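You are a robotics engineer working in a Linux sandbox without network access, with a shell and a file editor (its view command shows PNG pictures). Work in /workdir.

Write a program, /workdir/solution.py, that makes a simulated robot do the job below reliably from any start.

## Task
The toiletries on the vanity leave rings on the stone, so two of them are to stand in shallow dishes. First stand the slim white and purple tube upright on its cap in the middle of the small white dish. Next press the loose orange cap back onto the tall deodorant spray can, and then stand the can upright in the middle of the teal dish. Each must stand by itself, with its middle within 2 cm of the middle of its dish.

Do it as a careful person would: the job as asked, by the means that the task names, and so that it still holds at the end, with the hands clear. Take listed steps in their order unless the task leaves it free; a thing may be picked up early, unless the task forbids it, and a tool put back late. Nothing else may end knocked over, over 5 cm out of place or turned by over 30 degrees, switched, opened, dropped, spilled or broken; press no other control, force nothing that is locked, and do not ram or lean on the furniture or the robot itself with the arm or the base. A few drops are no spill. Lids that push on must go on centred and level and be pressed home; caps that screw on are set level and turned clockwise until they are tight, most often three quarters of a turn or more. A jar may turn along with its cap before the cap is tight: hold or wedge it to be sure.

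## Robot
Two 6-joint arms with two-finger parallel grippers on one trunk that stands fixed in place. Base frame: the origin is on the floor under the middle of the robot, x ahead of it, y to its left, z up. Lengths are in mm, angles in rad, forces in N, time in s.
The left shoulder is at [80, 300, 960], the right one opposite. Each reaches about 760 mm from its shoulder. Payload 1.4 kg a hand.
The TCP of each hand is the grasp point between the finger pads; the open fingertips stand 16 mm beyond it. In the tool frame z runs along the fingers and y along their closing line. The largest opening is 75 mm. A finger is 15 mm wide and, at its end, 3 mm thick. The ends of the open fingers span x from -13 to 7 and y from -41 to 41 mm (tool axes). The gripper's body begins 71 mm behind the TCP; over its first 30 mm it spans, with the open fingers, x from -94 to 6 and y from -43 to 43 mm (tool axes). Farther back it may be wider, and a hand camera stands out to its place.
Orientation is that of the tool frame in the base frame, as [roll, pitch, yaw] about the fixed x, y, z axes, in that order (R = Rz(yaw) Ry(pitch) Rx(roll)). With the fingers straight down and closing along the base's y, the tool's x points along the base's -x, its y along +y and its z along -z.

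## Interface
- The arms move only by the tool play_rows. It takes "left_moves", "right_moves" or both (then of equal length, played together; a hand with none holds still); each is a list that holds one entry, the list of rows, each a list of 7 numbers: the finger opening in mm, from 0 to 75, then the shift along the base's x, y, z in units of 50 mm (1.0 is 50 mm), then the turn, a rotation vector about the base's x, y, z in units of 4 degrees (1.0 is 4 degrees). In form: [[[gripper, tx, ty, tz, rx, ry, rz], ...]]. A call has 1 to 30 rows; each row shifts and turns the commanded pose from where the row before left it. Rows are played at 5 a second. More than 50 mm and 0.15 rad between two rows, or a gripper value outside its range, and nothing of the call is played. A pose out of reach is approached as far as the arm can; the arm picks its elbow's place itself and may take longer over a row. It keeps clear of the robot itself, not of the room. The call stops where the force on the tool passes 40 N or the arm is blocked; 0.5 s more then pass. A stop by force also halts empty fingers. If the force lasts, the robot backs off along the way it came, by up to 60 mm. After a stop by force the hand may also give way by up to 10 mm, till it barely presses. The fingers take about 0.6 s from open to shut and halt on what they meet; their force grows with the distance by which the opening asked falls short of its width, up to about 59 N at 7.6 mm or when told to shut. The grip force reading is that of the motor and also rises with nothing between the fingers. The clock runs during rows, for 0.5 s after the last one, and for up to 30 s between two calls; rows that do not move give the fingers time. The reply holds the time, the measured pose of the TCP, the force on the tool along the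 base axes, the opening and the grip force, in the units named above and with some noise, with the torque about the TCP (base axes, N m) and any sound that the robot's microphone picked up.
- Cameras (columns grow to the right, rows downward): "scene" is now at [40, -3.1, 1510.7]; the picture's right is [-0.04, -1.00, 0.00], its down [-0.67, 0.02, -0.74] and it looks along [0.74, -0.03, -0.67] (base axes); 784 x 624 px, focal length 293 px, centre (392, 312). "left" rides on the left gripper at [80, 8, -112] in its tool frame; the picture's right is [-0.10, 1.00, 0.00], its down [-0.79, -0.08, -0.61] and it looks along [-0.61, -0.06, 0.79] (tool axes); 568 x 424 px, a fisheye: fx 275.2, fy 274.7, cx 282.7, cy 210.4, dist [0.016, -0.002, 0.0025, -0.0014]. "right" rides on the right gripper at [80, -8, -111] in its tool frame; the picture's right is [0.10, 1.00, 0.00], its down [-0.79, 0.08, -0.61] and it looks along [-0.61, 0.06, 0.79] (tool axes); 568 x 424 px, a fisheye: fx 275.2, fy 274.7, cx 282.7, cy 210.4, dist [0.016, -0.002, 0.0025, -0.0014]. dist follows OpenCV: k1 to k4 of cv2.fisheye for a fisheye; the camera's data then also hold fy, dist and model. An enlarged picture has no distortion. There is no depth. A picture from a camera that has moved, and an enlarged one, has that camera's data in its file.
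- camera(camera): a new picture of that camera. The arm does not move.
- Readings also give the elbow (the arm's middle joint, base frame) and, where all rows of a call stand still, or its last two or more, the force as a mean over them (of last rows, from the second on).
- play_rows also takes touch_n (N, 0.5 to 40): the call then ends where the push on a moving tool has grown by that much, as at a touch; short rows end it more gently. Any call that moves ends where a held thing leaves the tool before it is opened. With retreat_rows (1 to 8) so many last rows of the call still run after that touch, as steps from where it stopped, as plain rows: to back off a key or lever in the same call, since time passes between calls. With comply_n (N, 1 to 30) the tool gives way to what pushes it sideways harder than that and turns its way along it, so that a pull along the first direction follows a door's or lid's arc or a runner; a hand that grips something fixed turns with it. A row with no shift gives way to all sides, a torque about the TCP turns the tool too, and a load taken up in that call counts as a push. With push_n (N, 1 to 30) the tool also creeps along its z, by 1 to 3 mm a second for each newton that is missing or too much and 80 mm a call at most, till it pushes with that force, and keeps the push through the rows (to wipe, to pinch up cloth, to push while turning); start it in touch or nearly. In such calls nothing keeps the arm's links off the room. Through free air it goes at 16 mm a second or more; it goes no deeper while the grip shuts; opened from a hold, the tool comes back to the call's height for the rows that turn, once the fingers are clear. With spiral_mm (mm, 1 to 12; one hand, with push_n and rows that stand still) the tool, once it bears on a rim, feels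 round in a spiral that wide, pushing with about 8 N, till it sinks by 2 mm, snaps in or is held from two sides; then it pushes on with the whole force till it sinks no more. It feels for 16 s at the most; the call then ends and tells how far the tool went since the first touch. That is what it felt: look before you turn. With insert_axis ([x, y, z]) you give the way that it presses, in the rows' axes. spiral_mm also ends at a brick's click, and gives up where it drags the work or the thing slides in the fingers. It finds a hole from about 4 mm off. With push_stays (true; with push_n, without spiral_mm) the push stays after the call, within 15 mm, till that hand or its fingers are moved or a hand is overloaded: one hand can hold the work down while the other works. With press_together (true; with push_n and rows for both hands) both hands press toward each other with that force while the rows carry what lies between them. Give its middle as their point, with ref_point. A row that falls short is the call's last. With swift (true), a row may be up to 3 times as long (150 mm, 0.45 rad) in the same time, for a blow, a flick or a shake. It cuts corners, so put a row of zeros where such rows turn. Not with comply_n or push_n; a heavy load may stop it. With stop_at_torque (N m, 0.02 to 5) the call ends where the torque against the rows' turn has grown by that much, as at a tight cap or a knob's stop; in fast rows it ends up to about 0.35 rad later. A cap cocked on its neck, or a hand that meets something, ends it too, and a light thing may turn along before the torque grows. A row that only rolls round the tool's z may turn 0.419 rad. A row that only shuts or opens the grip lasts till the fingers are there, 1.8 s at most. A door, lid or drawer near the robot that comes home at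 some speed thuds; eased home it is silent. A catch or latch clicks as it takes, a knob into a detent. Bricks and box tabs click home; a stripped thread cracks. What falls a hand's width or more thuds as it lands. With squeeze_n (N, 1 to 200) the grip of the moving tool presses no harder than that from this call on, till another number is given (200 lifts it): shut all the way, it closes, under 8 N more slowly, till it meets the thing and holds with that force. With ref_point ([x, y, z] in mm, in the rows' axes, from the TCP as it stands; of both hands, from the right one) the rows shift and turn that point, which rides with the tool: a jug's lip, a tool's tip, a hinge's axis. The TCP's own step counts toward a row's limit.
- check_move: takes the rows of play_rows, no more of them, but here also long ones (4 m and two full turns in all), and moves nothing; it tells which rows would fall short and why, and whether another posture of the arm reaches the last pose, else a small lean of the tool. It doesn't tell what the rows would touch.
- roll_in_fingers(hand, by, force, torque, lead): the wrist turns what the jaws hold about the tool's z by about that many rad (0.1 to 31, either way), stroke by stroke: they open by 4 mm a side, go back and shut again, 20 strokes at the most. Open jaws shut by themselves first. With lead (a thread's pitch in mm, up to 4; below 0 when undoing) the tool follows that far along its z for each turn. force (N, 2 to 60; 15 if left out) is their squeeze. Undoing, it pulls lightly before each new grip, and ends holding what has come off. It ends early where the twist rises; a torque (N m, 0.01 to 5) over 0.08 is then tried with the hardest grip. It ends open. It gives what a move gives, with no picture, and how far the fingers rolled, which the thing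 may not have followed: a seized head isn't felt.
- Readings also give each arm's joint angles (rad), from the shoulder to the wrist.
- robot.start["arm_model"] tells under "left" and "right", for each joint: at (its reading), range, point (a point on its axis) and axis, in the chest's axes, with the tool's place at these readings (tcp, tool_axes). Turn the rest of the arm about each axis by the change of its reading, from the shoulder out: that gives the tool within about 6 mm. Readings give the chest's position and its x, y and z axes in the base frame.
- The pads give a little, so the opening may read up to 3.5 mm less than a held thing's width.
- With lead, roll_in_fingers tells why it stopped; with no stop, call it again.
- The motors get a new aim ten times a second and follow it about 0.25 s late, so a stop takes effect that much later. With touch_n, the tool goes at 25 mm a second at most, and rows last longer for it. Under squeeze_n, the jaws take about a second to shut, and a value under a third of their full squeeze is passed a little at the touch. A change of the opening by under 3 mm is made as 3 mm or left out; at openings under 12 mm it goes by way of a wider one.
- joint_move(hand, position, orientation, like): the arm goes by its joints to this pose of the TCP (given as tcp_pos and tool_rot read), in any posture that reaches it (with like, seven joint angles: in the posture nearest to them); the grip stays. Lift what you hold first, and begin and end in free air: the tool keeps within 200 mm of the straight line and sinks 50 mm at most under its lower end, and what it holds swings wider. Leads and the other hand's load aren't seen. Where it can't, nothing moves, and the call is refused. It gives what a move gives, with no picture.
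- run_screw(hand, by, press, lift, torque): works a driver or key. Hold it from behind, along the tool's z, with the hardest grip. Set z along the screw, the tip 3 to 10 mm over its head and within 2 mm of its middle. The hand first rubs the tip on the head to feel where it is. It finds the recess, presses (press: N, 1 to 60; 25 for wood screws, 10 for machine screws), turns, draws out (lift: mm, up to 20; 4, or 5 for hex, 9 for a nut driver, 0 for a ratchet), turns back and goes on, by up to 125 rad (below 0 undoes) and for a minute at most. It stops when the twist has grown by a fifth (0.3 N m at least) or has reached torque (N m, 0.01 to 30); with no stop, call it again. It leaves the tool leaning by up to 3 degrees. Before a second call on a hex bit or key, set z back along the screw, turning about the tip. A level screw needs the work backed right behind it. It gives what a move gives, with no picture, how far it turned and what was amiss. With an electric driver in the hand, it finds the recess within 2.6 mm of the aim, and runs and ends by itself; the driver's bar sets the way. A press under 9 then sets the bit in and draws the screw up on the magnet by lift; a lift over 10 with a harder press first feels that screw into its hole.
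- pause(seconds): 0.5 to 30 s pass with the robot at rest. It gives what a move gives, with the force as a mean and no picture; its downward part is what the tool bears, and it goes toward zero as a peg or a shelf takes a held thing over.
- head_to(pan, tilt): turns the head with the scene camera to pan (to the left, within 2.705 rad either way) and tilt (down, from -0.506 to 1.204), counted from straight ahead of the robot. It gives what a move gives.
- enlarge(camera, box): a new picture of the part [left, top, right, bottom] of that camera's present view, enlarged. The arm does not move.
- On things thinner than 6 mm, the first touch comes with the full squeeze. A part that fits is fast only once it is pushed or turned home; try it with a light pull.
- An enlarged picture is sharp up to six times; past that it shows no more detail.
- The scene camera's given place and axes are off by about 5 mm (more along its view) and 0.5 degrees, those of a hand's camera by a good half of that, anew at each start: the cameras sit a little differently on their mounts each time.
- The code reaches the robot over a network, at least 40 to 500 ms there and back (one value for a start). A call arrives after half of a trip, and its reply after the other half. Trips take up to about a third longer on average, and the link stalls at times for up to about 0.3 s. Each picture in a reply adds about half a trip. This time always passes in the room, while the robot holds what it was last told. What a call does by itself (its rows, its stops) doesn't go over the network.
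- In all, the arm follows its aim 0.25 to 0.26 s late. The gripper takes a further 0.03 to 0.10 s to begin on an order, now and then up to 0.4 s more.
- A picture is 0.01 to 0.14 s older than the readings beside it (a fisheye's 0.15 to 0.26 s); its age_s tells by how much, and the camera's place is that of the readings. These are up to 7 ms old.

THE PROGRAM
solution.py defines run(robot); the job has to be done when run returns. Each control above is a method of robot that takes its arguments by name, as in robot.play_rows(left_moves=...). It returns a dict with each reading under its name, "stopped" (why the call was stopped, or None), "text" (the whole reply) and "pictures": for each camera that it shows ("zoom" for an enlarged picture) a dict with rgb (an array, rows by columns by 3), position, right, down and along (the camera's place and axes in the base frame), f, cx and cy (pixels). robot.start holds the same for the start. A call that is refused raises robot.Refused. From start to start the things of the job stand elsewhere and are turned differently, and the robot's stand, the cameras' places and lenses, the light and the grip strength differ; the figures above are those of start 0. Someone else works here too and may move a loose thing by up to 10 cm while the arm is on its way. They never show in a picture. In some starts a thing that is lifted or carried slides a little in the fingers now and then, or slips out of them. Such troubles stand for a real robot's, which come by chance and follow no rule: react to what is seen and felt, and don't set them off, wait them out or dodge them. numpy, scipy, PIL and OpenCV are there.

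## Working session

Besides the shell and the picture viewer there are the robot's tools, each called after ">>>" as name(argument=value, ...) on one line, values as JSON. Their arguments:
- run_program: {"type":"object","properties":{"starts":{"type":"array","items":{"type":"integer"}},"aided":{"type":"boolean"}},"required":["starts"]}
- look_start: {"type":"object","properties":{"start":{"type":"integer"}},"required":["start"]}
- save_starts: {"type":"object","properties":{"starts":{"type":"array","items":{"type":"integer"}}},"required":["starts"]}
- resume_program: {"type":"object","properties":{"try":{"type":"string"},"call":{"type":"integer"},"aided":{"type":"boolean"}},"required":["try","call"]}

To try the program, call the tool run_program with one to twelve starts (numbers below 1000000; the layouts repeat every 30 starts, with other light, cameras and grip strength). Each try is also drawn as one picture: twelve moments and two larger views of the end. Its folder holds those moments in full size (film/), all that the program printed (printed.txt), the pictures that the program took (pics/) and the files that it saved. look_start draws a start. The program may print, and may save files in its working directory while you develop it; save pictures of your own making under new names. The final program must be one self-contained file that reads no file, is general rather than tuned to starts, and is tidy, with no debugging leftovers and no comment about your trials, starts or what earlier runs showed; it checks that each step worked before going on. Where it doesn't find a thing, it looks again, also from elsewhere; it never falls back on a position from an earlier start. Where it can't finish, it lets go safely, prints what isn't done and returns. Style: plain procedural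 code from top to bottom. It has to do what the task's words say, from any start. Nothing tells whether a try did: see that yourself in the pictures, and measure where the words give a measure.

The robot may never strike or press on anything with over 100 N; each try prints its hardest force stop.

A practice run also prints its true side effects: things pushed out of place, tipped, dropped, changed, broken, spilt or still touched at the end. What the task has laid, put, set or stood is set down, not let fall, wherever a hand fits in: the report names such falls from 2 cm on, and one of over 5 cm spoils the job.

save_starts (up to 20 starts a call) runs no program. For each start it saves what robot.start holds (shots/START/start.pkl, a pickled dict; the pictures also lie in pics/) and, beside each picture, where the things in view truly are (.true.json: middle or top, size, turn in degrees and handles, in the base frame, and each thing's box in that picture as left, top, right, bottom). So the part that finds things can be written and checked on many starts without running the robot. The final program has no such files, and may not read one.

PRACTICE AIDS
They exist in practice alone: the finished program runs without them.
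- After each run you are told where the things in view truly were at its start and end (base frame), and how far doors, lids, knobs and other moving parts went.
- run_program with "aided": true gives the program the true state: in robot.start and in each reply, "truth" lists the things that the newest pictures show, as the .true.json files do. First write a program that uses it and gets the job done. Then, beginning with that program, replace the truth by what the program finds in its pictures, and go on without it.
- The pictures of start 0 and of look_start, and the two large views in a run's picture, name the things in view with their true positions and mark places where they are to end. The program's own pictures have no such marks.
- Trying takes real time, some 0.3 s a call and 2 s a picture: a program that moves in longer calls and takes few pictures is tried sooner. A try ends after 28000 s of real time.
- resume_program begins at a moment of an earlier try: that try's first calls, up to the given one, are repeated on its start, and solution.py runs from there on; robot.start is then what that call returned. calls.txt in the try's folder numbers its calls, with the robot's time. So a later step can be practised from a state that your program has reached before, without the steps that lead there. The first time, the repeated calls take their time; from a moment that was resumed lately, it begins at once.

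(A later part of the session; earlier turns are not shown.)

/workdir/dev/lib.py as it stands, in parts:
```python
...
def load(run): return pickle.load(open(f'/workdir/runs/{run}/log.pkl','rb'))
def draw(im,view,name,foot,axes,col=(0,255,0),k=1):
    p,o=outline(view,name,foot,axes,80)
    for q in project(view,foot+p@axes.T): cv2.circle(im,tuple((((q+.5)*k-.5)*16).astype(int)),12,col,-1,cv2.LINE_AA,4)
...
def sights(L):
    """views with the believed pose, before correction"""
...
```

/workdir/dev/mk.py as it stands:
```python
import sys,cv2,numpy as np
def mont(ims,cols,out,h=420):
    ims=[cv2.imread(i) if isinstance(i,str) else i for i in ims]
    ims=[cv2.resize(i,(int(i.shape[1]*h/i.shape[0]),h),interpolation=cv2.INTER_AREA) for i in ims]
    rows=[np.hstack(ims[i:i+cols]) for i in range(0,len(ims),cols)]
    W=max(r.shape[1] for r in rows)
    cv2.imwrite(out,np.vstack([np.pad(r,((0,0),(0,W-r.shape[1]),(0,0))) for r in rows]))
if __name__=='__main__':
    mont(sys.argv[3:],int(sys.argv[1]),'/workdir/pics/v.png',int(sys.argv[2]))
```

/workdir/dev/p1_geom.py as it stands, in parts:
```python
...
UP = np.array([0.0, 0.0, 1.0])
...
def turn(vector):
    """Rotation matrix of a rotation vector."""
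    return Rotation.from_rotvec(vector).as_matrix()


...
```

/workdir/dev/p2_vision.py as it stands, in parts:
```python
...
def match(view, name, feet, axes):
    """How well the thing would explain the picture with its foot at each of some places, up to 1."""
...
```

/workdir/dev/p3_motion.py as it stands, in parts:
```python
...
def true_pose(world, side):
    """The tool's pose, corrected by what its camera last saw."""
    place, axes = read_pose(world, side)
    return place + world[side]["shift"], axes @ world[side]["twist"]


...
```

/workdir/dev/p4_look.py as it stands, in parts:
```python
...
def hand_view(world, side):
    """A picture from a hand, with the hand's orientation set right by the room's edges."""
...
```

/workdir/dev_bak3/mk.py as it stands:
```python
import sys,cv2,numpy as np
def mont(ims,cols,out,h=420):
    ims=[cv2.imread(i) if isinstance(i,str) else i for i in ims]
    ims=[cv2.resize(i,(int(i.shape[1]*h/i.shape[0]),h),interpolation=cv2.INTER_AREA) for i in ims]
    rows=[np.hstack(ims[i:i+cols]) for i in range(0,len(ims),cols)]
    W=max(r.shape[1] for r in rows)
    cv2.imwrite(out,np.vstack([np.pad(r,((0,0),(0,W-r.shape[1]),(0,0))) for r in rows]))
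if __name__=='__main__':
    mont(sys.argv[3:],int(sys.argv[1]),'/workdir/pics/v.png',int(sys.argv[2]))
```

View /workdir/runs/021_start113/film.png

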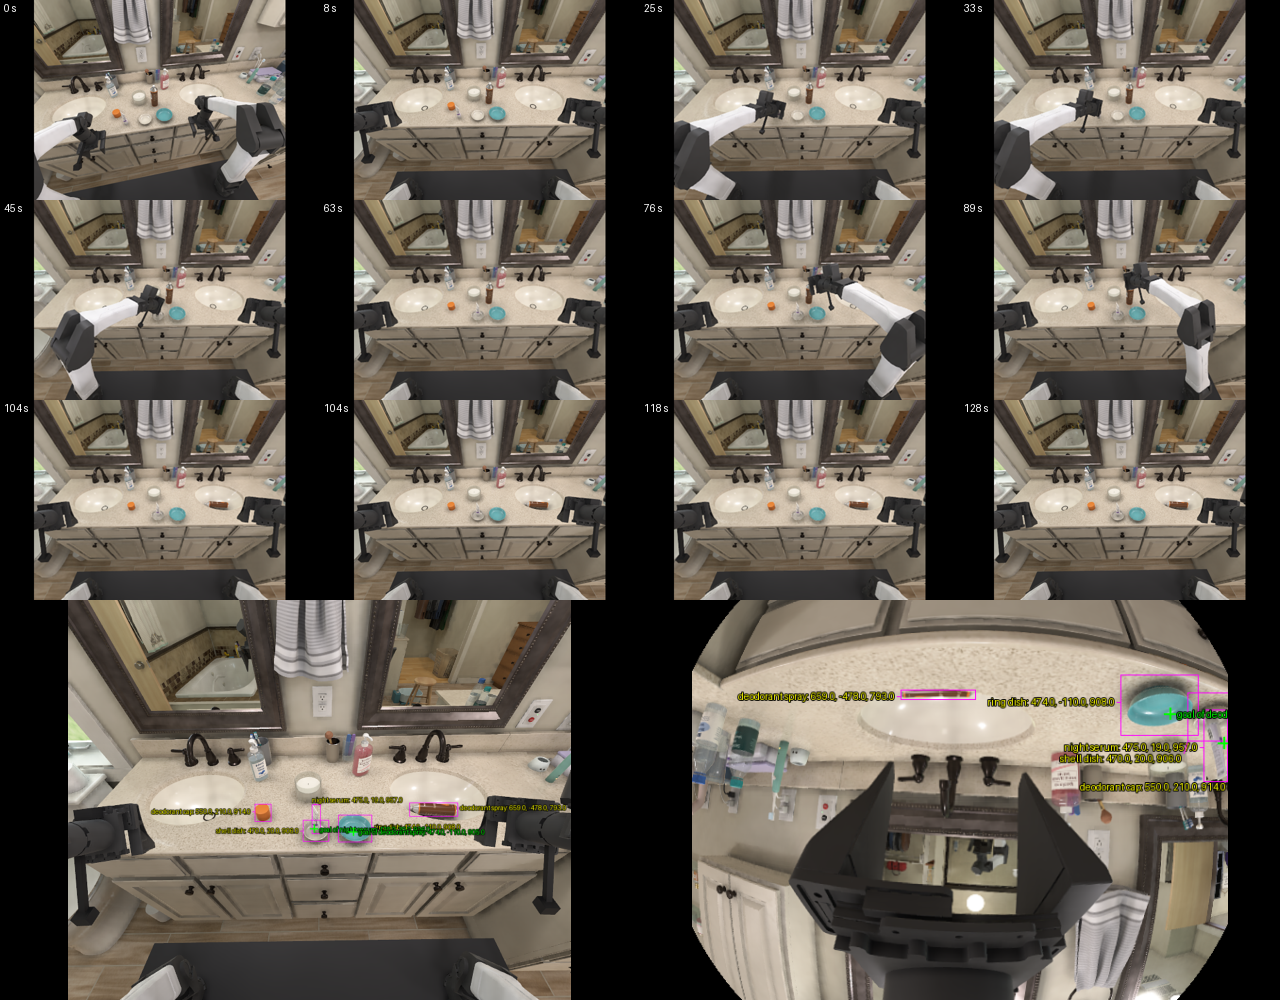

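```bash
cd /workdir/dev; cat > t33.py <<'E'
import pickle,sys,numpy as np
L=pickle.load(open(f'/workdir/runs/{sys.argv[1]}/log.pkl','rb'))
a,b=int(sys.argv[2]),int(sys.argv[3]); n=0
for k,args,r in L:
    if k in('note','start'): continue
    n+=1
    if a<=n<=b:
        side=[s for s in('left','right') if s+'_moves' in args]
        if side:
            s=side[0]; rows=np.array(args[s+'_moves'][0])
            print(n,k,s,len(rows),'open',rows[0,0],'sum',(rows[:,1:4].sum(0)*50).round(1),{x:y for x,y in args.items() if 'moves' not in x},'t',r['time_s'],'tcp',r[s+'_tcp_pos'],'gap',r[s+'_finger_gap'],'grip',r[s+'_grasp_force'],'F',r[s+'_wrist_force'],r.get(s+'_mean force'),r['stopped'])
        else: print(n,k,args)
        for t in r.get('truth',[]):
            if t['name'] in sys.argv[4:]: print('     ',t['name'],t['centre'],t['tilt'])
E
python t33.py 021_start113 42 49 "deodorant spray"; echo; python t33.py 021_start118 38 45 "deodorant spray"; grep -h -E "load (held|lifted) (capped )?can" ../runs/021_*/detail.txt ../runs/018_*/detail.txt
```

```text
42 play_rows right 8 open 75.0 sum [ 41.1  18.6 -25.1] {} t 82.2 tcp [600.0, -55.2, 1035.6] gap 75.0 grip 0.0 F [-4.1, -3.6, -0.8] [-6.74, -3.87, -1.92] None
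      deodorant spray [602.0, -62.0, 986.0] 0
43 camera {'camera': 'right'}
      deodorant spray [602.0, -62.0, 986.0] 0
44 play_rows right 5 open 0.0 sum [0. 0. 0.] {'squeeze_n': 25} t 85.5 tcp [601.9, -53.8, 1038.4] gap 48.8 grip 22.6 F [0.5, -0.6, 0.9] [-1.59, -1.16, 0.23] None
      deodorant spray [602.0, -62.0, 986.0] 0
45 play_rows right 5 open 0.0 sum [0. 0. 0.] {} t 87.1 tcp [601.9, -53.8, 1038.4] gap 48.8 grip 22.7 F [0.3, 0.1, 0.4] [-0.16, -0.79, 1.11] None
      deodorant spray [602.0, -62.0, 986.0] 0
46 play_rows right 5 open 0.0 sum [ 0.  0. 26.] {} t 89.2 tcp [601.8, -53.6, 1061.9] gap 46.7 grip 22.2 F [-4.0, -3.0, -0.5] [-5.91, -3.44, -0.44] None
      deodorant spray [593.0, -65.0, 986.0] 0
47 play_rows right 18 open 0.0 sum [-151.  -168.7   -2.8] {} t 92.1 tcp [508.8, -157.1, 1083.2] gap 23.2 grip 0.0 F [-2.3, 0.3, -2.0] None stopped in row 10 (right hand): the held thing left the tool; the commanded pose is now the measured one
      deodorant spray [569.0, -307.0, 920.0] 90
48 play_rows right 5 open 0.0 sum [0. 0. 0.] {} t 93.7 tcp [508.7, -156.4, 1083.1] gap 0.0 grip 6.2 F [0.7, 0.5, 1.0] [0.47, 0.85, 0.56] None
      deodorant spray [657.0, -478.0, 793.0] 96
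49 play_rows right 11 open 0.0 sum [0. 0. 0.] {} t 96.9 tcp [508.6, -156.2, 1083.1] gap 75.0 grip 0.0 F [0.3, 0.7, 0.5] [0.05, 0.25, 0.0] None
      deodorant spray [659.0, -478.0, 793.0] 97

38 play_rows right 3 open 75.0 sum [-0.   0.7 -3.3] {} t 77.9 tcp [637.7, -122.4, 1054.9] gap 75.1 grip 0.1 F [-4.0, -2.2, -0.9] [-3.49, -1.16, -0.41] None
      deodorant spray [681.0, -116.0, 986.0] 0
39 camera {'camera': 'right'}
      deodorant spray [681.0, -116.0, 986.0] 0
40 play_rows right 7 open 75.0 sum [ 41.9  12.4 -22.4] {} t 80.1 tcp [678.9, -109.4, 1032.0] gap 75.1 grip 0.0 F [-8.6, -2.6, -1.9] [-10.69, -3.46, -3.03] None
      deodorant spray [681.0, -116.0, 986.0] 0
41 camera {'camera': 'right'}
      deodorant spray [681.0, -116.0, 986.0] 0
42 play_rows right 5 open 0.0 sum [0. 0. 0.] {'squeeze_n': 25} t 83.3 tcp [679.1, -109.1, 1032.3] gap 49.1 grip 23.6 F [-2.3, -0.9, 0.5] [-3.17, -1.15, -0.32] None
      deodorant spray [681.0, -114.0, 987.0] 1
43 play_rows right 5 open 0.0 sum [0. 0. 0.] {} t 84.9 tcp [679.1, -109.1, 1032.3] gap 49.1 grip 23.6 F [-2.1, -1.5, 0.4] [-2.42, -0.89, 0.19] None
      deodorant spray [681.0, -114.0, 987.0] 1
44 play_rows right 5 open 0.0 sum [ 0.  0. 26.] {} t 86.5 tcp [675.1, -110.3, 1042.0] gap 49.1 grip 24.0 F [-11.2, -3.5, -6.4] [-12.9, -4.2, -6.17] None
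      deodorant spray [675.0, -116.0, 996.0] 3
45 play_rows right 20 open 0.0 sum [-187.6 -164.    10.3] {} t 91.2 tcp [488.6, -269.6, 1047.9] gap 49.1 grip 23.8 F [4.2, 1.2, -0.4] [4.56, 0.83, 0.83] None
      deodorant spray [486.0, -270.0, 1003.0] 3
45 load held can gap 48.80 true [602. -62. 895.] tilt 0 belief-true [-3.5  0.5 -0. ]
46 load lifted can gap 46.70 true [593. -65. 895.] tilt 0 belief-true [ 5.3  3.8 23.5]
44 load held can gap 49.00 true [ 705. -136.  895.] tilt 0 belief-true [3.7 0.  0. ]
45 load lifted can gap 48.30 true [ 694. -138.  895.] tilt 1 belief-true [ 5.3 -0.4  8. ]
136 load held capped can gap 48.60 true [ 498. -225.  895.] tilt 0 belief-true [ 1.3 -3.   0. ]
137 load lifted capped can gap 48.60 true [ 492. -226.  905.] tilt 2 belief-true [-1.9 -3.6  1.8]
83 load held capped can gap 49.20 true [ 590. -186.  895.] tilt 0 belief-true [-0.8  0.5 -0. ]
84 load lifted capped can gap 49.20 true [ 584. -187.  906.] tilt 2 belief-true [-4.5  0.4  1.6]
124 load held capped can gap 49.00 true [ 629. -189.  895.] tilt 0 belief-true [-3.5  3.   0. ]
125 load lifted capped can gap 49.00 true [ 623. -190.  905.] tilt 2 belief-true [-6.8  2.   2.3]
119 load held capped can gap 49.00 true [ 493. -157.  895.] tilt 1 belief-true [ 2.1 -1.4  0. ]
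120 load lifted capped can gap 49.00 true [ 487. -159.  906.] tilt 2 belief-true [-1.2 -2.8  1.1]
43 load held can gap 49.10 true [ 681. -114.  895.] tilt 1 belief-true [ 2.4 -1.2 -0. ]
44 load lifted can gap 49.10 true [ 675. -116.  903.] tilt 3 belief-true [-0.8 -1.9  1.9]
139 load held capped can gap 49.10 true [ 492. -276.  895.] tilt 1 belief-true [ 1.1 -4.5 -0. ]
140 load lifted capped can gap 49.10 true [ 484. -277.  898.] tilt 3 belief-true [-4.1 -4.2  1.8]
117 load held capped can gap 48.30 true [ 577. -219.  895.] tilt 0 belief-true [ 3.9 -1.4 -0. ]
118 load lifted capped can gap 48.30 true [ 572. -219.  905.] tilt 2 belief-true [ 0.4 -2.8  1.4]
48 load held can gap 48.70 true [ 668. -155.  895.] tilt 1 belief-true [ 1.1 -0.3  0. ]
49 load lifted can gap 48.70 true [ 660. -156.  902.] tilt 3 belief-true [-2.3 -1.9  1.8]
147 load held capped can gap 48.40 true [ 497. -230.  895.] tilt 0 belief-true [ 1.4  0.3 -0. ]
148 load lifted capped can gap 48.40 true [ 487. -231.  896.] tilt 4 belief-true [-4.4 -1.   3.6]
113 load held capped can gap 49.20 true [ 534. -171.  895.] tilt 1 belief-true [ 0.8 -1.9  0. ]
114 load lifted capped can gap 49.20 true [ 527. -172.  904.] tilt 2 belief-true [-2.  -3.2  2. ]
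49 load held can gap 49.10 true [704. -15. 895.] tilt 0 belief-true [2.5 1.4 0. ]
50 load lifted can gap 49.10 true [699. -17. 914.] tilt 2 belief-true [0.  0.2 0.5]
146 load held capped can gap 49.70 true [ 546. -176.  895.] tilt 1 belief-true [ 1.3 -1.6  0. ]
147 load lifted capped can gap 49.70 true [ 540. -178.  905.] tilt 3 belief-true [-2.6 -2.5  1.8]
119 load held capped can gap 48.60 true [ 585. -173.  895.] tilt 1 belief-true [ 1.  -3.7  0. ]
120 load lifted capped can gap 48.60 true [ 575. -175.  898.] tilt 3 belief-true [-4.5 -5.1  2. ]
55 load held can gap 48.70 true [ 692. -152.  895.] tilt 1 belief-true [ 3.9 -4.2 -0. ]
56 load lifted can gap 48.70 true [ 683. -154.  915.] tilt 2 belief-true [ 2.  -4.3  0.8]
155 load held capped can gap 48.30 true [ 498. -225.  895.] tilt 0 belief-true [ 0.7 -2.8  0. ]
156 load lifted capped can gap 48.30 true [ 492. -226.  905.] tilt 3 belief-true [-2.9 -3.8  1.4]
49 load held can gap 48.20 true [ 665. -120.  895.] tilt 1 belief-true [ 2.6 -3.2 -0. ]
50 load lifted can gap 48.20 true [ 658. -122.  903.] tilt 3 belief-true [-0.7 -4.5  2. ]
147 load held capped can gap 48.10 true [ 500. -174.  895.] tilt 1 belief-true [ 1.2 -3.9 -0. ]
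148 load lifted capped can gap 48.10 true [ 495. -176.  906.] tilt 2 belief-true [-2.6 -5.1  1.2]
```

```bash
cd /workdir; ls runs/021_start113/pics | tr '\n' ' '; cat runs/021_start113/calls.txt | sed -n 40,50p | cut -c1-200
```

```text
000_left.json 000_left.png 000_right.json 000_right.png 000_scene.json 000_scene.png 002_left.json 002_left.png 005_right.json 005_right.png 007_scene.json 007_scene.png 008_zoom.json 008_zoom.png 011_left.json 011_left.png 014_left.json 014_left.png 017_left.json 017_left.png 027_left.json 027_left.png 043_scene.json 043_scene.png 044_zoom.json 044_zoom.png 047_right.json 047_right.png 050_right.json 050_right.png 053_right.json 053_right.png 065_scene.json 065_scene.png 066_zoom.json 066_zoom.png 067_scene.json 067_scene.png 068_zoom.json 068_zoom.png 070_left.json 070_left.png 074_right.json 074_right.png 40 79.6 s play_rows
41 79.7 s camera
42 82.2 s play_rows
43 82.3 s camera
44 85.5 s play_rows
45 87.1 s play_rows
46 89.2 s play_rows
47 92.1 s play_rows
48 93.7 s play_rows
49 96.9 s play_rows
50 99.3 s play_rows
```

```bash
cd /workdir/dev; cat > t34.py <<'E'
import glob,re,sys,numpy as np
for d in sorted(sum((glob.glob(f'/workdir/runs/{p}_start*') for p in sys.argv[1:]),[])):
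    try: lines=open(d+'/detail.txt').read().split('\n')
    except: continue
    out=[];cur=None
    for l in lines:
        m=re.match(r'(\d+) load (held|lifted|carried|above|down).*?(tube|capped can|cap|can) gap ([\d.]+) true \[(.*?)\] tilt (\d+) belief-true \[(.*?)\]',l)
        if m:
            z=float(m[7].split()[2])
            if m[2]=='held': out.append('| '+m[3][:6]+' '+m[4][:4]+':')
            else: out.append(f'{z:.0f}'+('*' if z>4 else '')+(f'(t{m[6]})' if int(m[6])>5 else ''))
    print(d[-12:],' '.join(out))
E
python t34.py 015 016 017 018 021
```

```text
s/015_start0 | tube 31.2: 0 -0 -1 | can 48.9: 1 4 3 | cap 44.2: 1 0 -1 | cap 45.5: -4 5* 5* | capped 48.6: 0 7* 7* | capped 47.8: 4*(t9)
s/015_start1 | tube 23.2: 2 -0 -2 | cap 45.3: 1 -0 -1 | cap 48.7: -4 2 2 | capped 49.0: 1
s/015_start2 | tube 28.3: 1 -0 -0 | can 49.7: -0 3 3 | cap 45.3: 0 1 0 | cap 46.2: -6 3 3 | capped 49.0: 1 -8 -7 | capped 48.3: 5*(t13)
/015_start25 | tube 20.2: 50*(t91)
s/015_start3 | tube 30.7: 0 0 -0 | can 49.1: 1 3 3 | cap 45.6: 2 2 1
s/015_start5 | tube 23.7: 1 -0 -1 | cap 45.3: 0 0 -1 | cap 44.1: -3 -1 -0
s/016_start1 | tube 24.2: 1 2 1 -1 | cap 45.3: 1 1 0 -1 | cap 48.0: 0 -3 0 -6 | capped 49.9: 2 3 -2 -3
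/016_start25 | tube 24.0: 1 54*
s/016_start5 | tube 23.1: 9* 10* 1 1 | cap 45.3: 1 1 -0 -1 | cap 44.7: 2 -2 -2 -6 | capped 48.6: 1 2 1 0
s/016_start7 | tube 31.8: 0 1 -1 -1 | cap 47.0: -2 -7 5* -6 | capped 48.2: 2 2 -0 -1
s/017_start1 | tube 23.9: 1 1 0 -0
/017_start25 | tube 24.0: 0 1 0 -0
s/017_start5 | tube 20.7: -0 1 -0 -0
/017_start63 | tube 31.0: 1 1 -0 0
/017_start71 | tube 26.6: 1 1 1 0
/017_start72 | tube 28.2: 0 1 -1 -1
018_start100 | tube 32.4: 1 2 -1 -1 | cap 44.1: 1 1 2 2 | cap 45.3: 1 -4 1 0 | capped 49.2: 2 3 2 2
018_start101 | tube 27.3: 0 0 -0 -0 | can 49.1: 0 -3 0 0 | cap 43.7: 1 1 -0 -1 | cap 45.4: -3 -10 -1 -1 | capped 49.7: 2 2 1 1
018_start102 | tube 29.4: 1 1 -0 0 | cap 43.1: 2 0 -0 -0 | cap 44.0: 1 -4 2 2 | capped 48.6: 2 4 -4 -4
018_start103 
018_start104 | tube 28.6: 1 1 1 0 | can 48.7: 1 -0 3 3 | cap 44.1: 0 -0 1 -0 | cap 45.4: 1 -4 3 2 | capped 48.3: 1 2 2 2
018_start105 | tube 24.1: 1 2 0 0 | can 48.2: 2 1 2 2 | cap 43.2: 2 1 -1 -2 | cap 45.0: 0 -4 -2 -2 | capped 48.1: 1 2 -0 -1
021_start113 | tube 28.2: 1 1 -1 -0 | can 48.8: 24* 55*(t90) 142*(t96)
021_start114 | tube 23.8: 0 1 -0 -0 | can 49.0: 8* 8* 4 4 | cap 44.8: 1 1 1 1 | cap 45.1: 3 -2 0 -1 | capped 48.6: 2 2 -5 -5
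021_start115 | tube 25.7: 1 0 -2 -2 | cap 46.9: 1 -4 -0 0 | capped 49.2: 2 2 2 1
021_start116 | tube 25.7: -0 -2 -4 -4 | cap 45.2: 2 2 0 -0 | cap 47.5: 2 -0 1 -1 | capped 49.0: 2 4 -2 -3
021_start117 | tube 24.2: 1 2 -1 -2 | cap 43.8: 2 0 1 0 | cap 45.4: 0 -2 0 0 | capped 49.0: 1 2 -1 -1
021_start118 | tube 23.5: 1 1 3 2 | can 49.1: 2 -0 4 4 | cap 45.9: 1 1 0 -1 | cap 45.1: 2 -2 0 -0 | capped 49.1: 2 2 -10 -10
021_start119 | tube 21.1: 1 1 1 1 | cap 43.9: 1 1 1 0 | cap 44.9: 1 -2 -0 -1 | capped 48.3: 1 3 -1 -2
021_start136 | tube 25.9: -0 3 1 1 | can 48.7: 2 2 3 2 | cap 44.8: 2 1 2 1 | cap 45.4: 1 -3 1 0 | capped 48.4: 4 4 -2 -3
```

```bash
cd /workdir/dev; python t33.py 021_start114 42 48 "deodorant spray"; sed -n '/pick can/,/let go/p' ../runs/021_start114/detail.txt | cut -c1-220
```

```text
42 play_rows right 3 open 75.0 sum [ 2.9 -0.4  6.4] {} t 84.7 tcp [700.0, -136.4, 1033.8] gap 74.9 grip 0.0 F [-6.8, -0.5, -1.0] [-8.75, -1.48, -1.79] None
      deodorant spray [705.0, -136.0, 986.0] 0
43 play_rows right 5 open 0.0 sum [0. 0. 0.] {'squeeze_n': 25} t 87.8 tcp [700.6, -136.8, 1034.7] gap 49.0 grip 22.5 F [-0.7, -0.1, 1.2] [-3.24, -0.33, -0.03] None
      deodorant spray [705.0, -136.0, 986.0] 0
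44 play_rows right 5 open 0.0 sum [0. 0. 0.] {} t 89.5 tcp [700.6, -136.8, 1034.7] gap 49.0 grip 22.8 F [-0.8, 0.5, 1.2] [-0.61, 0.15, 1.04] None
      deodorant spray [705.0, -136.0, 986.0] 0
45 play_rows right 5 open 0.0 sum [ 0.  0. 26.] {} t 91.4 tcp [696.9, -137.7, 1042.6] gap 48.3 grip 23.4 F [-4.1, -0.9, 0.5] [-7.89, -1.55, -1.3] None
      deodorant spray [694.0, -138.0, 987.0] 1
46 play_rows right 19 open 0.0 sum [-213.   -87.6   12.1] {} t 95.9 tcp [484.6, -225.6, 1052.3] gap 48.3 grip 22.8 F [2.1, 1.0, -0.2] [2.13, 0.92, 1.12] None
      deodorant spray [480.0, -227.0, 997.0] 1
47 camera {'camera': 'right'}
      deodorant spray [480.0, -227.0, 997.0] 1
48 play_rows right 4 open 0.0 sum [ 9.1 -0.6  6.8] {} t 97.9 tcp [489.8, -225.8, 1053.9] gap 48.3 grip 23.4 F [-3.7, 0.0, -2.3] [-5.04, -0.07, -3.59] None
      deodorant spray [486.0, -227.0, 998.0] 1
33 pick can right cost 28 room 45 pitch 20 yaw 14 open 75 way 26
35  sight right can shift [10.5 -0.1 -9.6] candl 0.96 [-10.   -8.2   1.6] can 0.81 [ 0.3  0.1 -0. ]
39  sight right can shift [ 12.4   2.4 -10.3] candl 0.98 [-3.5 -8.5 -0.6] can 0.78 [-0.9 -0.3  0.2]
41  sight right can shift [ 10.    2.5 -13.8] candl 0.99 [-4.8 -7.7 -4.6] can 0.85 [1.8 0.5 0.3]
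44 load held can gap 49.00 true [ 705. -136.  895.] tilt 0 belief-true [3.7 0.  0. ]
45 load lifted can gap 48.30 true [ 694. -138.  895.] tilt 1 belief-true [ 5.3 -0.4  8. ]
45 put None right cost 0 room 81 pitch 20 yaw 10 open 75 way 26
46 load carried None can gap 48.30 true [ 480. -227.  905.] tilt 1 belief-true [6.6 0.7 7.8]
47  sight right None shift [  9.9   2.9 -10.7] teal  0.81 [ 1.7  1.3 -2.1] candl 0.94 [-10.2  -8.3  -0.8] white 0.23 [12.1 15.8 -7.3] cap 0.43 [11.6 23.  -6.5] tube 0.71 [-0.4 -2.6 -0.6]
47 load seen can 0.74 [-6.1 -1.  -8. ]
49 load above can gap 48.30 true [ 491. -227.  910.] tilt 2 belief-true [3.7 0.9 3.9] belief-goal [-2.3  0.2 18.9]
57 lower [3.8 2.3 3.6 2.6 0.4 0.1 0.2] contact [2.  0.7 3.3]
58 load down can gap 47.90 true [ 496. -227.  895.] tilt 3 belief-true [8.1 1.9 3.7]
59 load let go can gap 72.40 true [ 499. -225.  895.] tilt 0 belief-true [5.1 0.4 3.5]
```

```bash
cd /workdir/dev; cat > x3.py <<'E'
SQ=25
def run(robot):
    def show(tag,r):
        t=[t for t in r.get('truth',[]) if t['name']=='deodorant spray']
        print(tag,r['time_s'],r['right_tcp_pos'],r['right_finger_gap'],r['right_grasp_force'],r['right_wrist_force'],r['stopped'],[(x['centre'],x['tilt']) for x in t])
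    z=[0,0,0,0,0,0,0]
    show('shut',robot.play_rows(right_moves=[[z]*5],squeeze_n=SQ))
    show('shut',robot.play_rows(right_moves=[[z]*5]))
    show('lift',robot.play_rows(right_moves=[[[0,0,0,26/150,0,0,0]]*3+[z]*2]))
    robot.camera(camera='right')
    show('wait',robot.play_rows(right_moves=[[z]*5]))
E
cp x3.py ../solution.py
```

```text
(no output)
```

>>> resume_program(try="021_start113", call=43, aided=true)

```text
start 113: the program ran to its end; ended at 92 s after 5 calls; force stops 0; side effects: deodorant spray is still touched; picture: runs/022_start113/film.png
truly, at the start (base frame, mm): night serum middle [466.0, 145.0, 950.0], turned -137.0 degrees; shell dish middle [470.0, 20.0, 906.0], turned 0.0 degrees; deodorant spray middle [602.0, -62.0, 986.0], turned 61.0 degrees; ring dish middle [480.0, -110.0, 908.0], turned 0.0 degrees; deodorant cap middle [550.0, 210.0, 914.0], turned 0.0 degrees; top vanity drawer middle [593.0, -9.0, 765.0], slid to 0.0 (shut 0.0, open 390.0); jar candle middle [660.0, 48.0, 932.0], turned 0.0 degrees
truly, at the end (base frame, mm): night serum middle [475.0, 19.0, 957.0], turned -155.0 degrees; shell dish middle [470.0, 20.0, 906.0], turned 0.0 degrees; deodorant spray middle [592.0, -68.0, 986.0], turned 58.0 degrees; ring dish middle [480.0, -110.0, 908.0], turned 0.0 degrees; jar candle middle [660.0, 48.0, 932.0], turned 0.0 degrees; rose hand wash pump middle [784.0, -179.0, 1074.0], slid to -0.0 (shut 0.0, open 14.0); rose hand wash middle [790.0, -175.0, 971.0], turned -60.0 degrees; powder brush middle [871.0, -51.0, 984.0], turned -111.0 degrees; blue emery board middle [878.0, -121.0, 975.0], turned -101.0 degrees; purple emery board middle [879.0, -139.0, 975.0], turned -79.0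 degrees; brush cup middle [886.0, -58.0, 945.0], turned 0.0 degrees; top vanity drawer middle [593.0, -9.0, 765.0], slid to 0.0 (shut 0.0, open 390.0); deodorant cap middle [550.0, 210.0, 914.0], turned 0.0 degrees; glass tumbler middle [888.0, -130.0, 950.0], turned 0.0 degrees; hand soap pump middle [756.0, 250.0, 1074.0], slid to -0.0 (shut 0.0, open 14.0); hand soap middle [762.0, 255.0, 971.0], turned -50.0 degrees
truly, parts that move: top vanity drawer slides from 0 (shut) to 390 (open) mm: 0 at the start, 0 to 0 on the way, 0 at the end; hand soap pump slides from 0 (shut) to 14 (open) mm: -0 at the start, -0 to -0 on the way, -0 at the end; rose hand wash pump slides from 0 (shut) to 14 (open) mm: -0 at the start, -0 to -0 on the way, -0 at the end; middle vanity drawer slides from 0 (shut) to 390 (open) mm: 0 at the start, 0 to 0 on the way, 0 at the end
shut 85.4 [601.9, -53.7, 1038.3] 48.8 22.5 [0.2, -0.7, 1.2] None [([602.0, -62.0, 986.0], 0)]
shut 86.9 [601.9, -53.7, 1038.3] 48.8 22.5 [-0.4, -0.9, 0.9] None [([602.0, -62.0, 986.0], 0)]
lift 89.8 [608.5, -52.0, 1077.8] 13.4 0.2 [-5.9, -4.5, -3.2] stopped in row 5 (right hand): the held thing left the tool; the commanded pose is now the measured one [([592.0, -67.0, 986.0], 0)]
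wait 91.5 [608.9, -52.7, 1078.3] 11.2 23.5 [1.3, 0.7, 0.3] None [([592.0, -68.0, 986.0], 0)]
```

```bash
cd /workdir/dev; sed 's/^SQ=25/SQ=45/' x3.py > ../solution.py
```

```text
(no output)
```

>>> resume_program(try="021_start113", call=43, aided=true)

```text
start 113: the program ran to its end; ended at 90 s after 5 calls; force stops 0; side effects: deodorant spray is still touched; picture: runs/023_start113/film.png
truly, at the start (base frame, mm): night serum middle [466.0, 145.0, 950.0], turned -137.0 degrees; shell dish middle [470.0, 20.0, 906.0], turned 0.0 degrees; deodorant spray middle [602.0, -62.0, 986.0], turned 61.0 degrees; ring dish middle [480.0, -110.0, 908.0], turned 0.0 degrees; deodorant cap middle [550.0, 210.0, 914.0], turned 0.0 degrees; top vanity drawer middle [593.0, -9.0, 765.0], slid to 0.0 (shut 0.0, open 390.0); jar candle middle [660.0, 48.0, 932.0], turned 0.0 degrees
truly, at the end (base frame, mm): night serum middle [475.0, 19.0, 957.0], turned -155.0 degrees; shell dish middle [470.0, 20.0, 906.0], turned 0.0 degrees; deodorant spray middle [596.0, -64.0, 997.0], turned 61.0 degrees; ring dish middle [480.0, -110.0, 908.0], turned 0.0 degrees; jar candle middle [660.0, 48.0, 932.0], turned 0.0 degrees; rose hand wash pump middle [784.0, -179.0, 1074.0], slid to -0.0 (shut 0.0, open 14.0); rose hand wash middle [790.0, -175.0, 971.0], turned -60.0 degrees; powder brush middle [871.0, -51.0, 984.0], turned -111.0 degrees; top vanity drawer middle [593.0, -9.0, 765.0], slid to 0.0 (shut 0.0, open 390.0); blue emery board middle [878.0, -121.0, 975.0], turned -101.0 degrees; purple emery board middle [879.0, -139.0, 975.0], turned -79.0 degrees; deodorant cap middle [550.0, 210.0, 914.0], turned 0.0 degrees; brush cup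 middle [886.0, -58.0, 945.0], turned 0.0 degrees; glass tumbler middle [888.0, -130.0, 950.0], turned 0.0 degrees; hand soap pump middle [756.0, 250.0, 1074.0], slid to -0.0 (shut 0.0, open 14.0); hand soap middle [762.0, 255.0, 971.0], turned -50.0 degrees
truly, parts that move: top vanity drawer slides from 0 (shut) to 390 (open) mm: 0 at the start, 0 to 0 on the way, 0 at the end; rose hand wash pump slides from 0 (shut) to 14 (open) mm: -0 at the start, -0 to -0 on the way, -0 at the end; hand soap pump slides from 0 (shut) to 14 (open) mm: -0 at the start, -0 to -0 on the way, -0 at the end
shut 84.8 [601.8, -53.9, 1038.2] 48.6 39.6 [-0.8, -0.6, 0.4] None [([602.0, -62.0, 986.0], 0)]
shut 86.5 [601.8, -53.9, 1038.2] 48.5 39.6 [-1.8, -2.1, -0.4] None [([602.0, -62.0, 986.0], 0)]
lift 88.1 [598.3, -55.5, 1049.1] 48.5 39.3 [-4.3, -2.9, -3.1] None [([596.0, -64.0, 997.0], 2)]
wait 89.8 [598.3, -55.5, 1049.1] 48.5 39.7 [-4.9, -2.9, -3.4] None [([596.0, -64.0, 997.0], 2)]
```

```bash
cd /workdir/dev; cat > t35.py <<'E'
import glob,pickle,sys,numpy as np
for d in sorted(sum((glob.glob(f'/workdir/runs/{p}_start*') for p in sys.argv[1:]),[])):
    try: L=pickle.load(open(d+'/log.pkl','rb'))
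    except Exception as e: continue
    last={};n=0;out=[];held=0
    for k,a,r in L:
        if k=='note': continue
        n+=k!='start'
        g=[r.get(s+'_grasp_force',0) or 0 for s in('left','right')]
        if max(g)>3: held=n
        for t in r.get('truth',[]):
            c=np.array(t['centre'])
            if t['name'] in last:
                m,c0=last[t['name']]
                if np.linalg.norm(c-c0)>6 and (held<m or t['name'] not in('night serum','deodorant spray','deodorant cap')): out.append(f"{t['name']}@{m}-{n} {(c-c0).round()}")
            last[t['name']]=n,c
    print(d[-12:],n,out)
E
python t35.py 013 014 015 016 017 018 021
```

```text
s/013_start0 47 []
/013_start11 48 []
s/013_start5 109 []
s/014_start0 115 []
/014_start25 61 []
s/014_start5 82 []
s/015_start0 281 ['deodorant cap@210-211 [-8. -2.  0.]', 'ring dish@279-280 [17. 37.  0.]']
s/015_start1 134 ['ring dish@132-133 [-25.  24.   0.]']
s/015_start2 216 ['deodorant cap@143-144 [15.  0. -1.]', 'ring dish@214-215 [14. 38.  0.]']
/015_start25 23 []
s/015_start3 93 []
s/015_start5 118 ['deodorant spray@113-114 [ -77. -101.  -60.]', 'deodorant cap@113-114 [-141. -217. -212.]', 'deodorant spray@114-115 [-128.   -7. -833.]']
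s/016_start1 143 []
/016_start25 24 []
s/016_start5 137 ['deodorant cap@99-100 [ 1. -7. -1.]']
s/016_start7 107 []
s/017_start1 38 []
/017_start25 29 []
s/017_start5 34 []
/017_start63 41 []
/017_start71 30 []
/017_start72 33 []
018_start100 130 []
018_start101 166 []
018_start102 135 []
018_start103 154 []
018_start104 178 []
018_start105 169 []
021_start113 61 []
021_start114 158 []
021_start115 103 []
021_start116 145 []
021_start117 138 []
021_start118 160 []
021_start119 138 []
021_start136 165 []
```

```bash
cd /workdir/dev; cat lib.py; grep -h "load seen" ../runs/02[1]_*/detail.txt ../runs/019_*/detail.txt | cut -d' ' -f4- | sort | awk '{printf "%s | ", $0}' | fold -w 220
```

```text
import glob
exec(''.join(open(f).read() for f in sorted(glob.glob('/workdir/dev/p[0-9]_*.py'))))
def dbg(*a): pass
dbg_found=dbg_sight=dbg_load=dbg_press=dbg
import pickle,time,glob,sys
from mk import mont
np.set_printoptions(precision=1,suppress=True,linewidth=170)
NAMES={'night serum':'tube','shell dish':'white dish','deodorant spray':'can','ring dish':'teal dish','deodorant cap':'cap','jar candle':'candle'}
def truth(r):
    return {NAMES[t['name']]:dict(t,foot=np.array([*t['centre'][:2],t['foot_top_z'][0]])) for t in r['truth'] if t['name'] in NAMES}
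def load(run): return pickle.load(open(f'/workdir/runs/{run}/log.pkl','rb'))
def draw(im,view,name,foot,axes,col=(0,255,0),k=1):
    p,o=outline(view,name,foot,axes,80)
    for q in project(view,foot+p@axes.T): cv2.circle(im,tuple((((q+.5)*k-.5)*16).astype(int)),12,col,-1,cv2.LINE_AA,4)
def survey_view(L,tag='survey'):
    i=[j for j,(k,a,r) in enumerate(L) if k=='note' and a==tag][0]
    sc=make_view(L[i-2][2]['pictures']['scene']); A0=sc['axes']; straighten(sc,0.7)
    v=make_view(L[i-1][2]['pictures']['zoom']); v['axes']=sc['axes']@A0.T@v['axes']
    T=truth(L[0][2]); T.update(truth(L[i-1][2])); T.setdefault('candle',{'foot':T['white dish']['foot']+[190,28,0]})
    return v,T
def noted(L,tag):
    for j,(k,a,r) in enumerate(L):
        if k=='note' and a==tag:
            rep=[x[2] for x in L[:j] if x[0] in('play_rows','start')][-1]
            T={}
            for x in L[:j]:
                if x[0]!='note' and 'truth' in x[2]: T.update(truth(x[2]))
            yield make_view(list(L[j-1][2]['pictures'].values())[0]),T,rep
RUNS=sorted(r.split('/')[-1] for r in glob.glob('/workdir/runs/00[79]_start*'))
def calls(L): return [x for x in L if x[0] not in('note','start')]
def pic(L,n): return make_view(list(calls(L)[n-1][2]['pictures'].values())[0])
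def sights(L):
    """views with the believed pose, before correction"""
    n=0
    for j,x in enumerate(L):
        if x[0] not in('note','start'): n+=1
        if x[0]=='play_rows': rep=x[2]
        if x[0]=='camera': P=x[2]
        if x[0]=='note' and x[1]=='state':
            s=x[2]; w={'reply':rep,s['side']:dict(s['hand']),'things':s['things'],'load':s['load'] or None}
            w['robot']=type('R',(),{'camera':lambda self,camera,P=P:P})()
            T={}
            for y in L[:j]:
                if y[0]!='note' and 'truth' in y[2]: T.update(truth(y[2]))
            yield n,w,s['side'],s['target'],T
def g3(a): return (np.clip(a,0,1)*255).astype(np.uint8)[...,None].repeat(3,2)
can 0.67 [ 0.4 -1.3  0.8] | can 0.68 [ 1.5 -0.3 -0.2] | can 0.69 [ 0.4 -0.8  0.5] | can 0.69 [1.6 0.5 1.8] | can 0.72 [-1.9  1.5  1.1] | can 0.72 [0.3 0.3 1.1] | can 0.74 [-6.1 -1.  -8. ] | can 0.75 [3.5 2.2 2.3] | can 0
.79 [-1.   1.3  1.5] | cap 0.73 [-0.8  0.9 19.8] | cap 0.79 [-0.5  0.4  2.7] | cap 0.79 [-8.7 -0.9 23.5] | cap 0.81 [ 1.6  2.3 -0. ] | cap 0.82 [6.2 3.4 0.2] | cap 0.82 [7.  2.3 0.2] | cap 0.83 [-3.3 -1.9 16.6] | cap 0.8
4 [ 3.5  1.8 -0.9] | cap 0.84 [-1.   1.6 -0.3] | cap 0.85 [ 2.8 -0.4  0.2] | cap 0.87 [ 2.6  2.8 -0.6] | cap 0.87 [ 3.3 -1.8  0.2] | cap 0.87 [-3.6  0.6  2.2] | cap 0.87 [2.6 0.2 0.4] | cap 0.88 [ 0.2 -2.5  0.2] | cap 0.
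88 [ 0.9 -0.1 -0.2] | cap 0.88 [ 1.3  1.7 -1.7] | cap 0.88 [ 3.2 -2.4 -0.9] | cap 0.88 [ 5.8 -3.  -1.6] | cap 0.88 [2.  0.5 0.1] | cap 0.89 [ 0.3 -3.7  0.1] | cap 0.89 [ 0.5 -0.8  0.6] | cap 0.89 [ 1.4 -1.9 -0.1] | cap 0
.89 [ 1.5 -2.2 -0.4] | cap 0.90 [ 0.2  2.3 -0.3] | cap 0.90 [ 0.5 -0.9  0. ] | cap 0.90 [ 3.7  0.2 -0.6] | cap 0.91 [-0.9 -3.7 -0. ] | cap 0.91 [1.6 3.4 0.3] | cap 0.92 [1.2 0.6 0.1] | cap 0.93 [ 3.1  0.1 -1.9] | capped 
can 0.35 [3. 2. 0.] | capped can 0.37 [ 0.3 -2.1  0. ] | capped can 0.38 [1.4 0.8 0. ] | capped can 0.43 [2.8 1.3 0. ] | capped can 0.44 [ 1.1 -0.7  0. ] | capped can 0.45 [1.8 1.  0. ] | capped can 0.46 [ 1.6 -0.8  0. ]
 | capped can 0.46 [-4.4  0.7  0. ] | capped can 0.46 [-5.  -1.2  0. ] | capped can 0.46 [2.2 2.  0. ] | capped can 0.47 [-0.2 -0.3  0. ] | capped can 0.47 [-2.5 -0.5  0. ] | capped can 0.51 [ 0.1 -0.8  0. ] | capped can
 0.55 [4.6 1.2 0. ] | capped can 0.57 [0.4 0.8 0. ] | tube 0.35 [ 0.   0.  -1.8] | tube 0.50 [0. 0. 4.] | tube 0.55 [ 0.   0.  -5.8] | tube 0.59 [0.  0.  0.5] | tube 0.60 [0.  0.  2.5] | tube 0.61 [0. 0. 1.] | tube 0.64 
[0.  0.  2.2] | tube 0.67 [ 0.   0.  -0.5] | tube 0.70 [0.  0.  0.5] | tube 0.70 [0. 0. 2.] | tube 0.71 [0.  0.  1.2] | tube 0.77 [0.  0.  0.2] | tube 0.77 [0.  0.  0.8] | tube 0.77 [0. 0. 0.] | tube 0.79 [ 0.   0.  -0.5
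] | tube 0.81 [0.  0.  0.8] | 
```

```bash
cd /workdir/dev; cat > t36.py <<'E'
from lib import *
import os
ims=[]
for run in sorted(os.path.basename(d) for p in sys.argv[1:] for d in glob.glob(f'/workdir/runs/{p}_start*')):
    L=load(run)
    for n,w,side,target,T in sights(L):
        l=w['load']
        if not l or l['name'] not in('can','capped can','tube'): continue
        view=hand_view(w,side); place,tool=true_pose(w,side)
        foot,axes=place+tool@l['offset'],tool@l['axes']
        slides=np.arange(-10,45,2.0)
        s=np.max([match(view,l['name'],foot-slides[:,None]*UP,turn(UP*a)@axes) for a in (np.radians(np.arange(-60,61,15)) if l['name']=='tube' else [0])],0)
        print(run[-8:],n,l['name'][:6].ljust(6),l['pitch'],'best',slides[s.argmax()],' '.join(f'{x*100:2.0f}' for x in s[::2]))
        if l['name']=='capped can' and len(ims)<6:
            im=view['rgb'].copy(); draw(im,view,l['name'],foot,axes); draw(im,view,l['name'],foot-16*UP,axes,(255,0,0)); ims.append(im)
from PIL import Image
Image.fromarray(np.vstack([np.hstack(ims[:3]),np.hstack(ims[3:6])])).save('/workdir/pics/v.png')
E
python t36.py 021 019 | sort -k3,3 -s
```

```text
start106 53 can    30 best -2.0 51 53 69 60 55 58 57 55 55 59 56 61 60 64
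start108 52 can    30 best 0.0 41 42 56 48 41 41 40 39 36 38 31 40 47 48
start109 54 can    30 best 0.0 45 46 58 55 47 49 53 51 49 52 51 51 50 49
start110 58 can    30 best 2.0 44 45 51 59 49 49 51 49 47 47 51 53 55 56
start111 52 can    30 best -2.0 57 62 75 62 60 61 62 61 62 65 63 64 61 62
start133 72 can    30 best -2.0 48 50 60 54 48 51 50 53 51 48 42 49 50 47
start114 47 can    20 best 6.0 51 52 54 62 68 55 55 55 56 56 58 57 57 57
start118 46 can    30 best -2.0 49 51 64 57 55 57 57 54 53 58 57 60 60 63
start136 51 can    30 best 0.0 43 45 54 54 43 47 48 46 43 45 48 51 50 54
start106 259 capped 30 best 40.0 36 38 38 40 46 51 45 46 44 45 48 45 49 51
start107 89 capped 30 best 44.0 34 36 36 41 42 48 45 41 43 43 45 48 47 50
start107 92 capped 30 best 44.0 33 36 36 40 42 48 45 41 42 45 45 49 47 50
start108 153 capped 30 best 16.0 29 31 29 32 35 37 45 45 40 42 40 42 44 43
start108 156 capped 30 best 16.0 30 32 29 32 35 37 45 45 40 42 40 42 44 43
start109 149 capped 30 best 14.0 36 34 36 36 38 43 50 45 43 42 42 44 44 46
start109 152 capped 30 best 14.0 36 35 36 36 38 43 50 45 44 42 43 45 44 48
start110 120 capped 30 best 44.0 39 39 43 48 47 42 41 41 45 45 47 50 49 53
start110 123 capped 30 best 44.0 38 40 43 48 48 42 41 41 46 46 48 50 49 54
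start111 149 capped 30 best 44.0 43 41 43 47 49 55 49 47 52 49 53 53 52 57
start111 152 capped 30 best 44.0 43 42 44 46 49 56 49 47 52 48 53 53 52 57
start112 119 capped 30 best 14.0 31 33 34 33 35 43 45 40 39 40 42 41 44 43
start112 122 capped 30 best 14.0 31 34 34 33 35 42 46 40 38 40 40 42 44 43
start133 175 capped 30 best 14.0 38 38 44 41 46 53 57 52 50 52 53 53 56 56
start133 178 capped 30 best 14.0 38 39 43 41 46 52 57 52 49 51 53 53 56 55
start114 139 capped 30 best 44.0 43 45 47 52 58 51 51 54 54 56 57 60 62 62
start114 142 capped 30 best 44.0 43 44 47 52 58 52 51 53 54 55 58 60 62 62
start115 86 capped 30 best 44.0 42 43 42 47 51 55 52 49 52 54 53 57 58 59
start115 89 capped 30 best 44.0 41 44 43 48 51 55 52 48 51 52 52 55 56 57
start116 127 capped 30 best 12.0 26 25 26 30 28 33 38 30 30 31 29 34 31 30
start117 122 capped 30 best 14.0 30 32 33 35 37 43 51 42 40 43 44 46 46 47
start117 125 capped 30 best 14.0 30 32 33 35 37 43 51 42 40 43 44 46 45 47
start118 142 capped 30 best 44.0 42 44 43 48 54 57 53 51 53 55 54 56 59 59
start119 120 capped 30 best 42.0 41 41 42 47 51 49 46 44 48 46 46 49 48 52
start136 150 capped 30 best 44.0 37 41 37 43 49 53 49 45 48 51 49 54 56 56
start106 21 tube   44 best 0.0 31 59 73 72 52 37 23 24 25 27 24 17 15 11
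start107 22 tube   44 best -2.0 30 45 60 58 33 33 31 27 28 28 32 33 31 30
start108 20 tube   44 best 0.0 30 39 60 64 52 34 28 29 31 31 28 29 30 29
start109 24 tube   44 best 0.0 38 59 73 71 48 29 14 17 24 24 18 12 11 11
start110 22 tube   44 best 6.0 21 29 43 53 54 30 16 22 24 26 28 26 24 20
start111 25 tube   44 best -2.0 39 54 69 61 53 47 38 31 32 30 29 30 31 30
start112 20 tube   44 best 0.0 31 36 52 48 45 38 38 36 30 28 35 39 33 24
start133 37 tube   38 best -2.0 29 36 57 42 33 31 32 29 23 23 30 32 27 26
start113 22 tube   44 best 0.0 42 60 77 73 56 31 16 21 30 30 23 14 11 10
start114 20 tube   44 best -2.0 53 59 69 66 58 51 45 40 38 35 33 35 36 36
start115 22 tube   44 best 2.0  4 14 30 35 20 17 15  8  4  6 11 15 13 14
start116 26 tube   44 best 0.0 33 58 69 63 45 34 27 25 28 28 23 23 25 24
start117 22 tube   44 best -2.0 46 51 58 49 48 47 45 42 40 38 39 38 37 37
start118 20 tube   44 best 0.0 49 61 76 70 54 40 30 32 33 31 27 26 24 21
start119 22 tube   44 best -4.0 46 49 49 44 41 45 46 45 45 45 44 43 43 44
start136 21 tube   44 best 0.0 45 61 73 64 42 19  6 10 17 15  8  3 -1 -1
```

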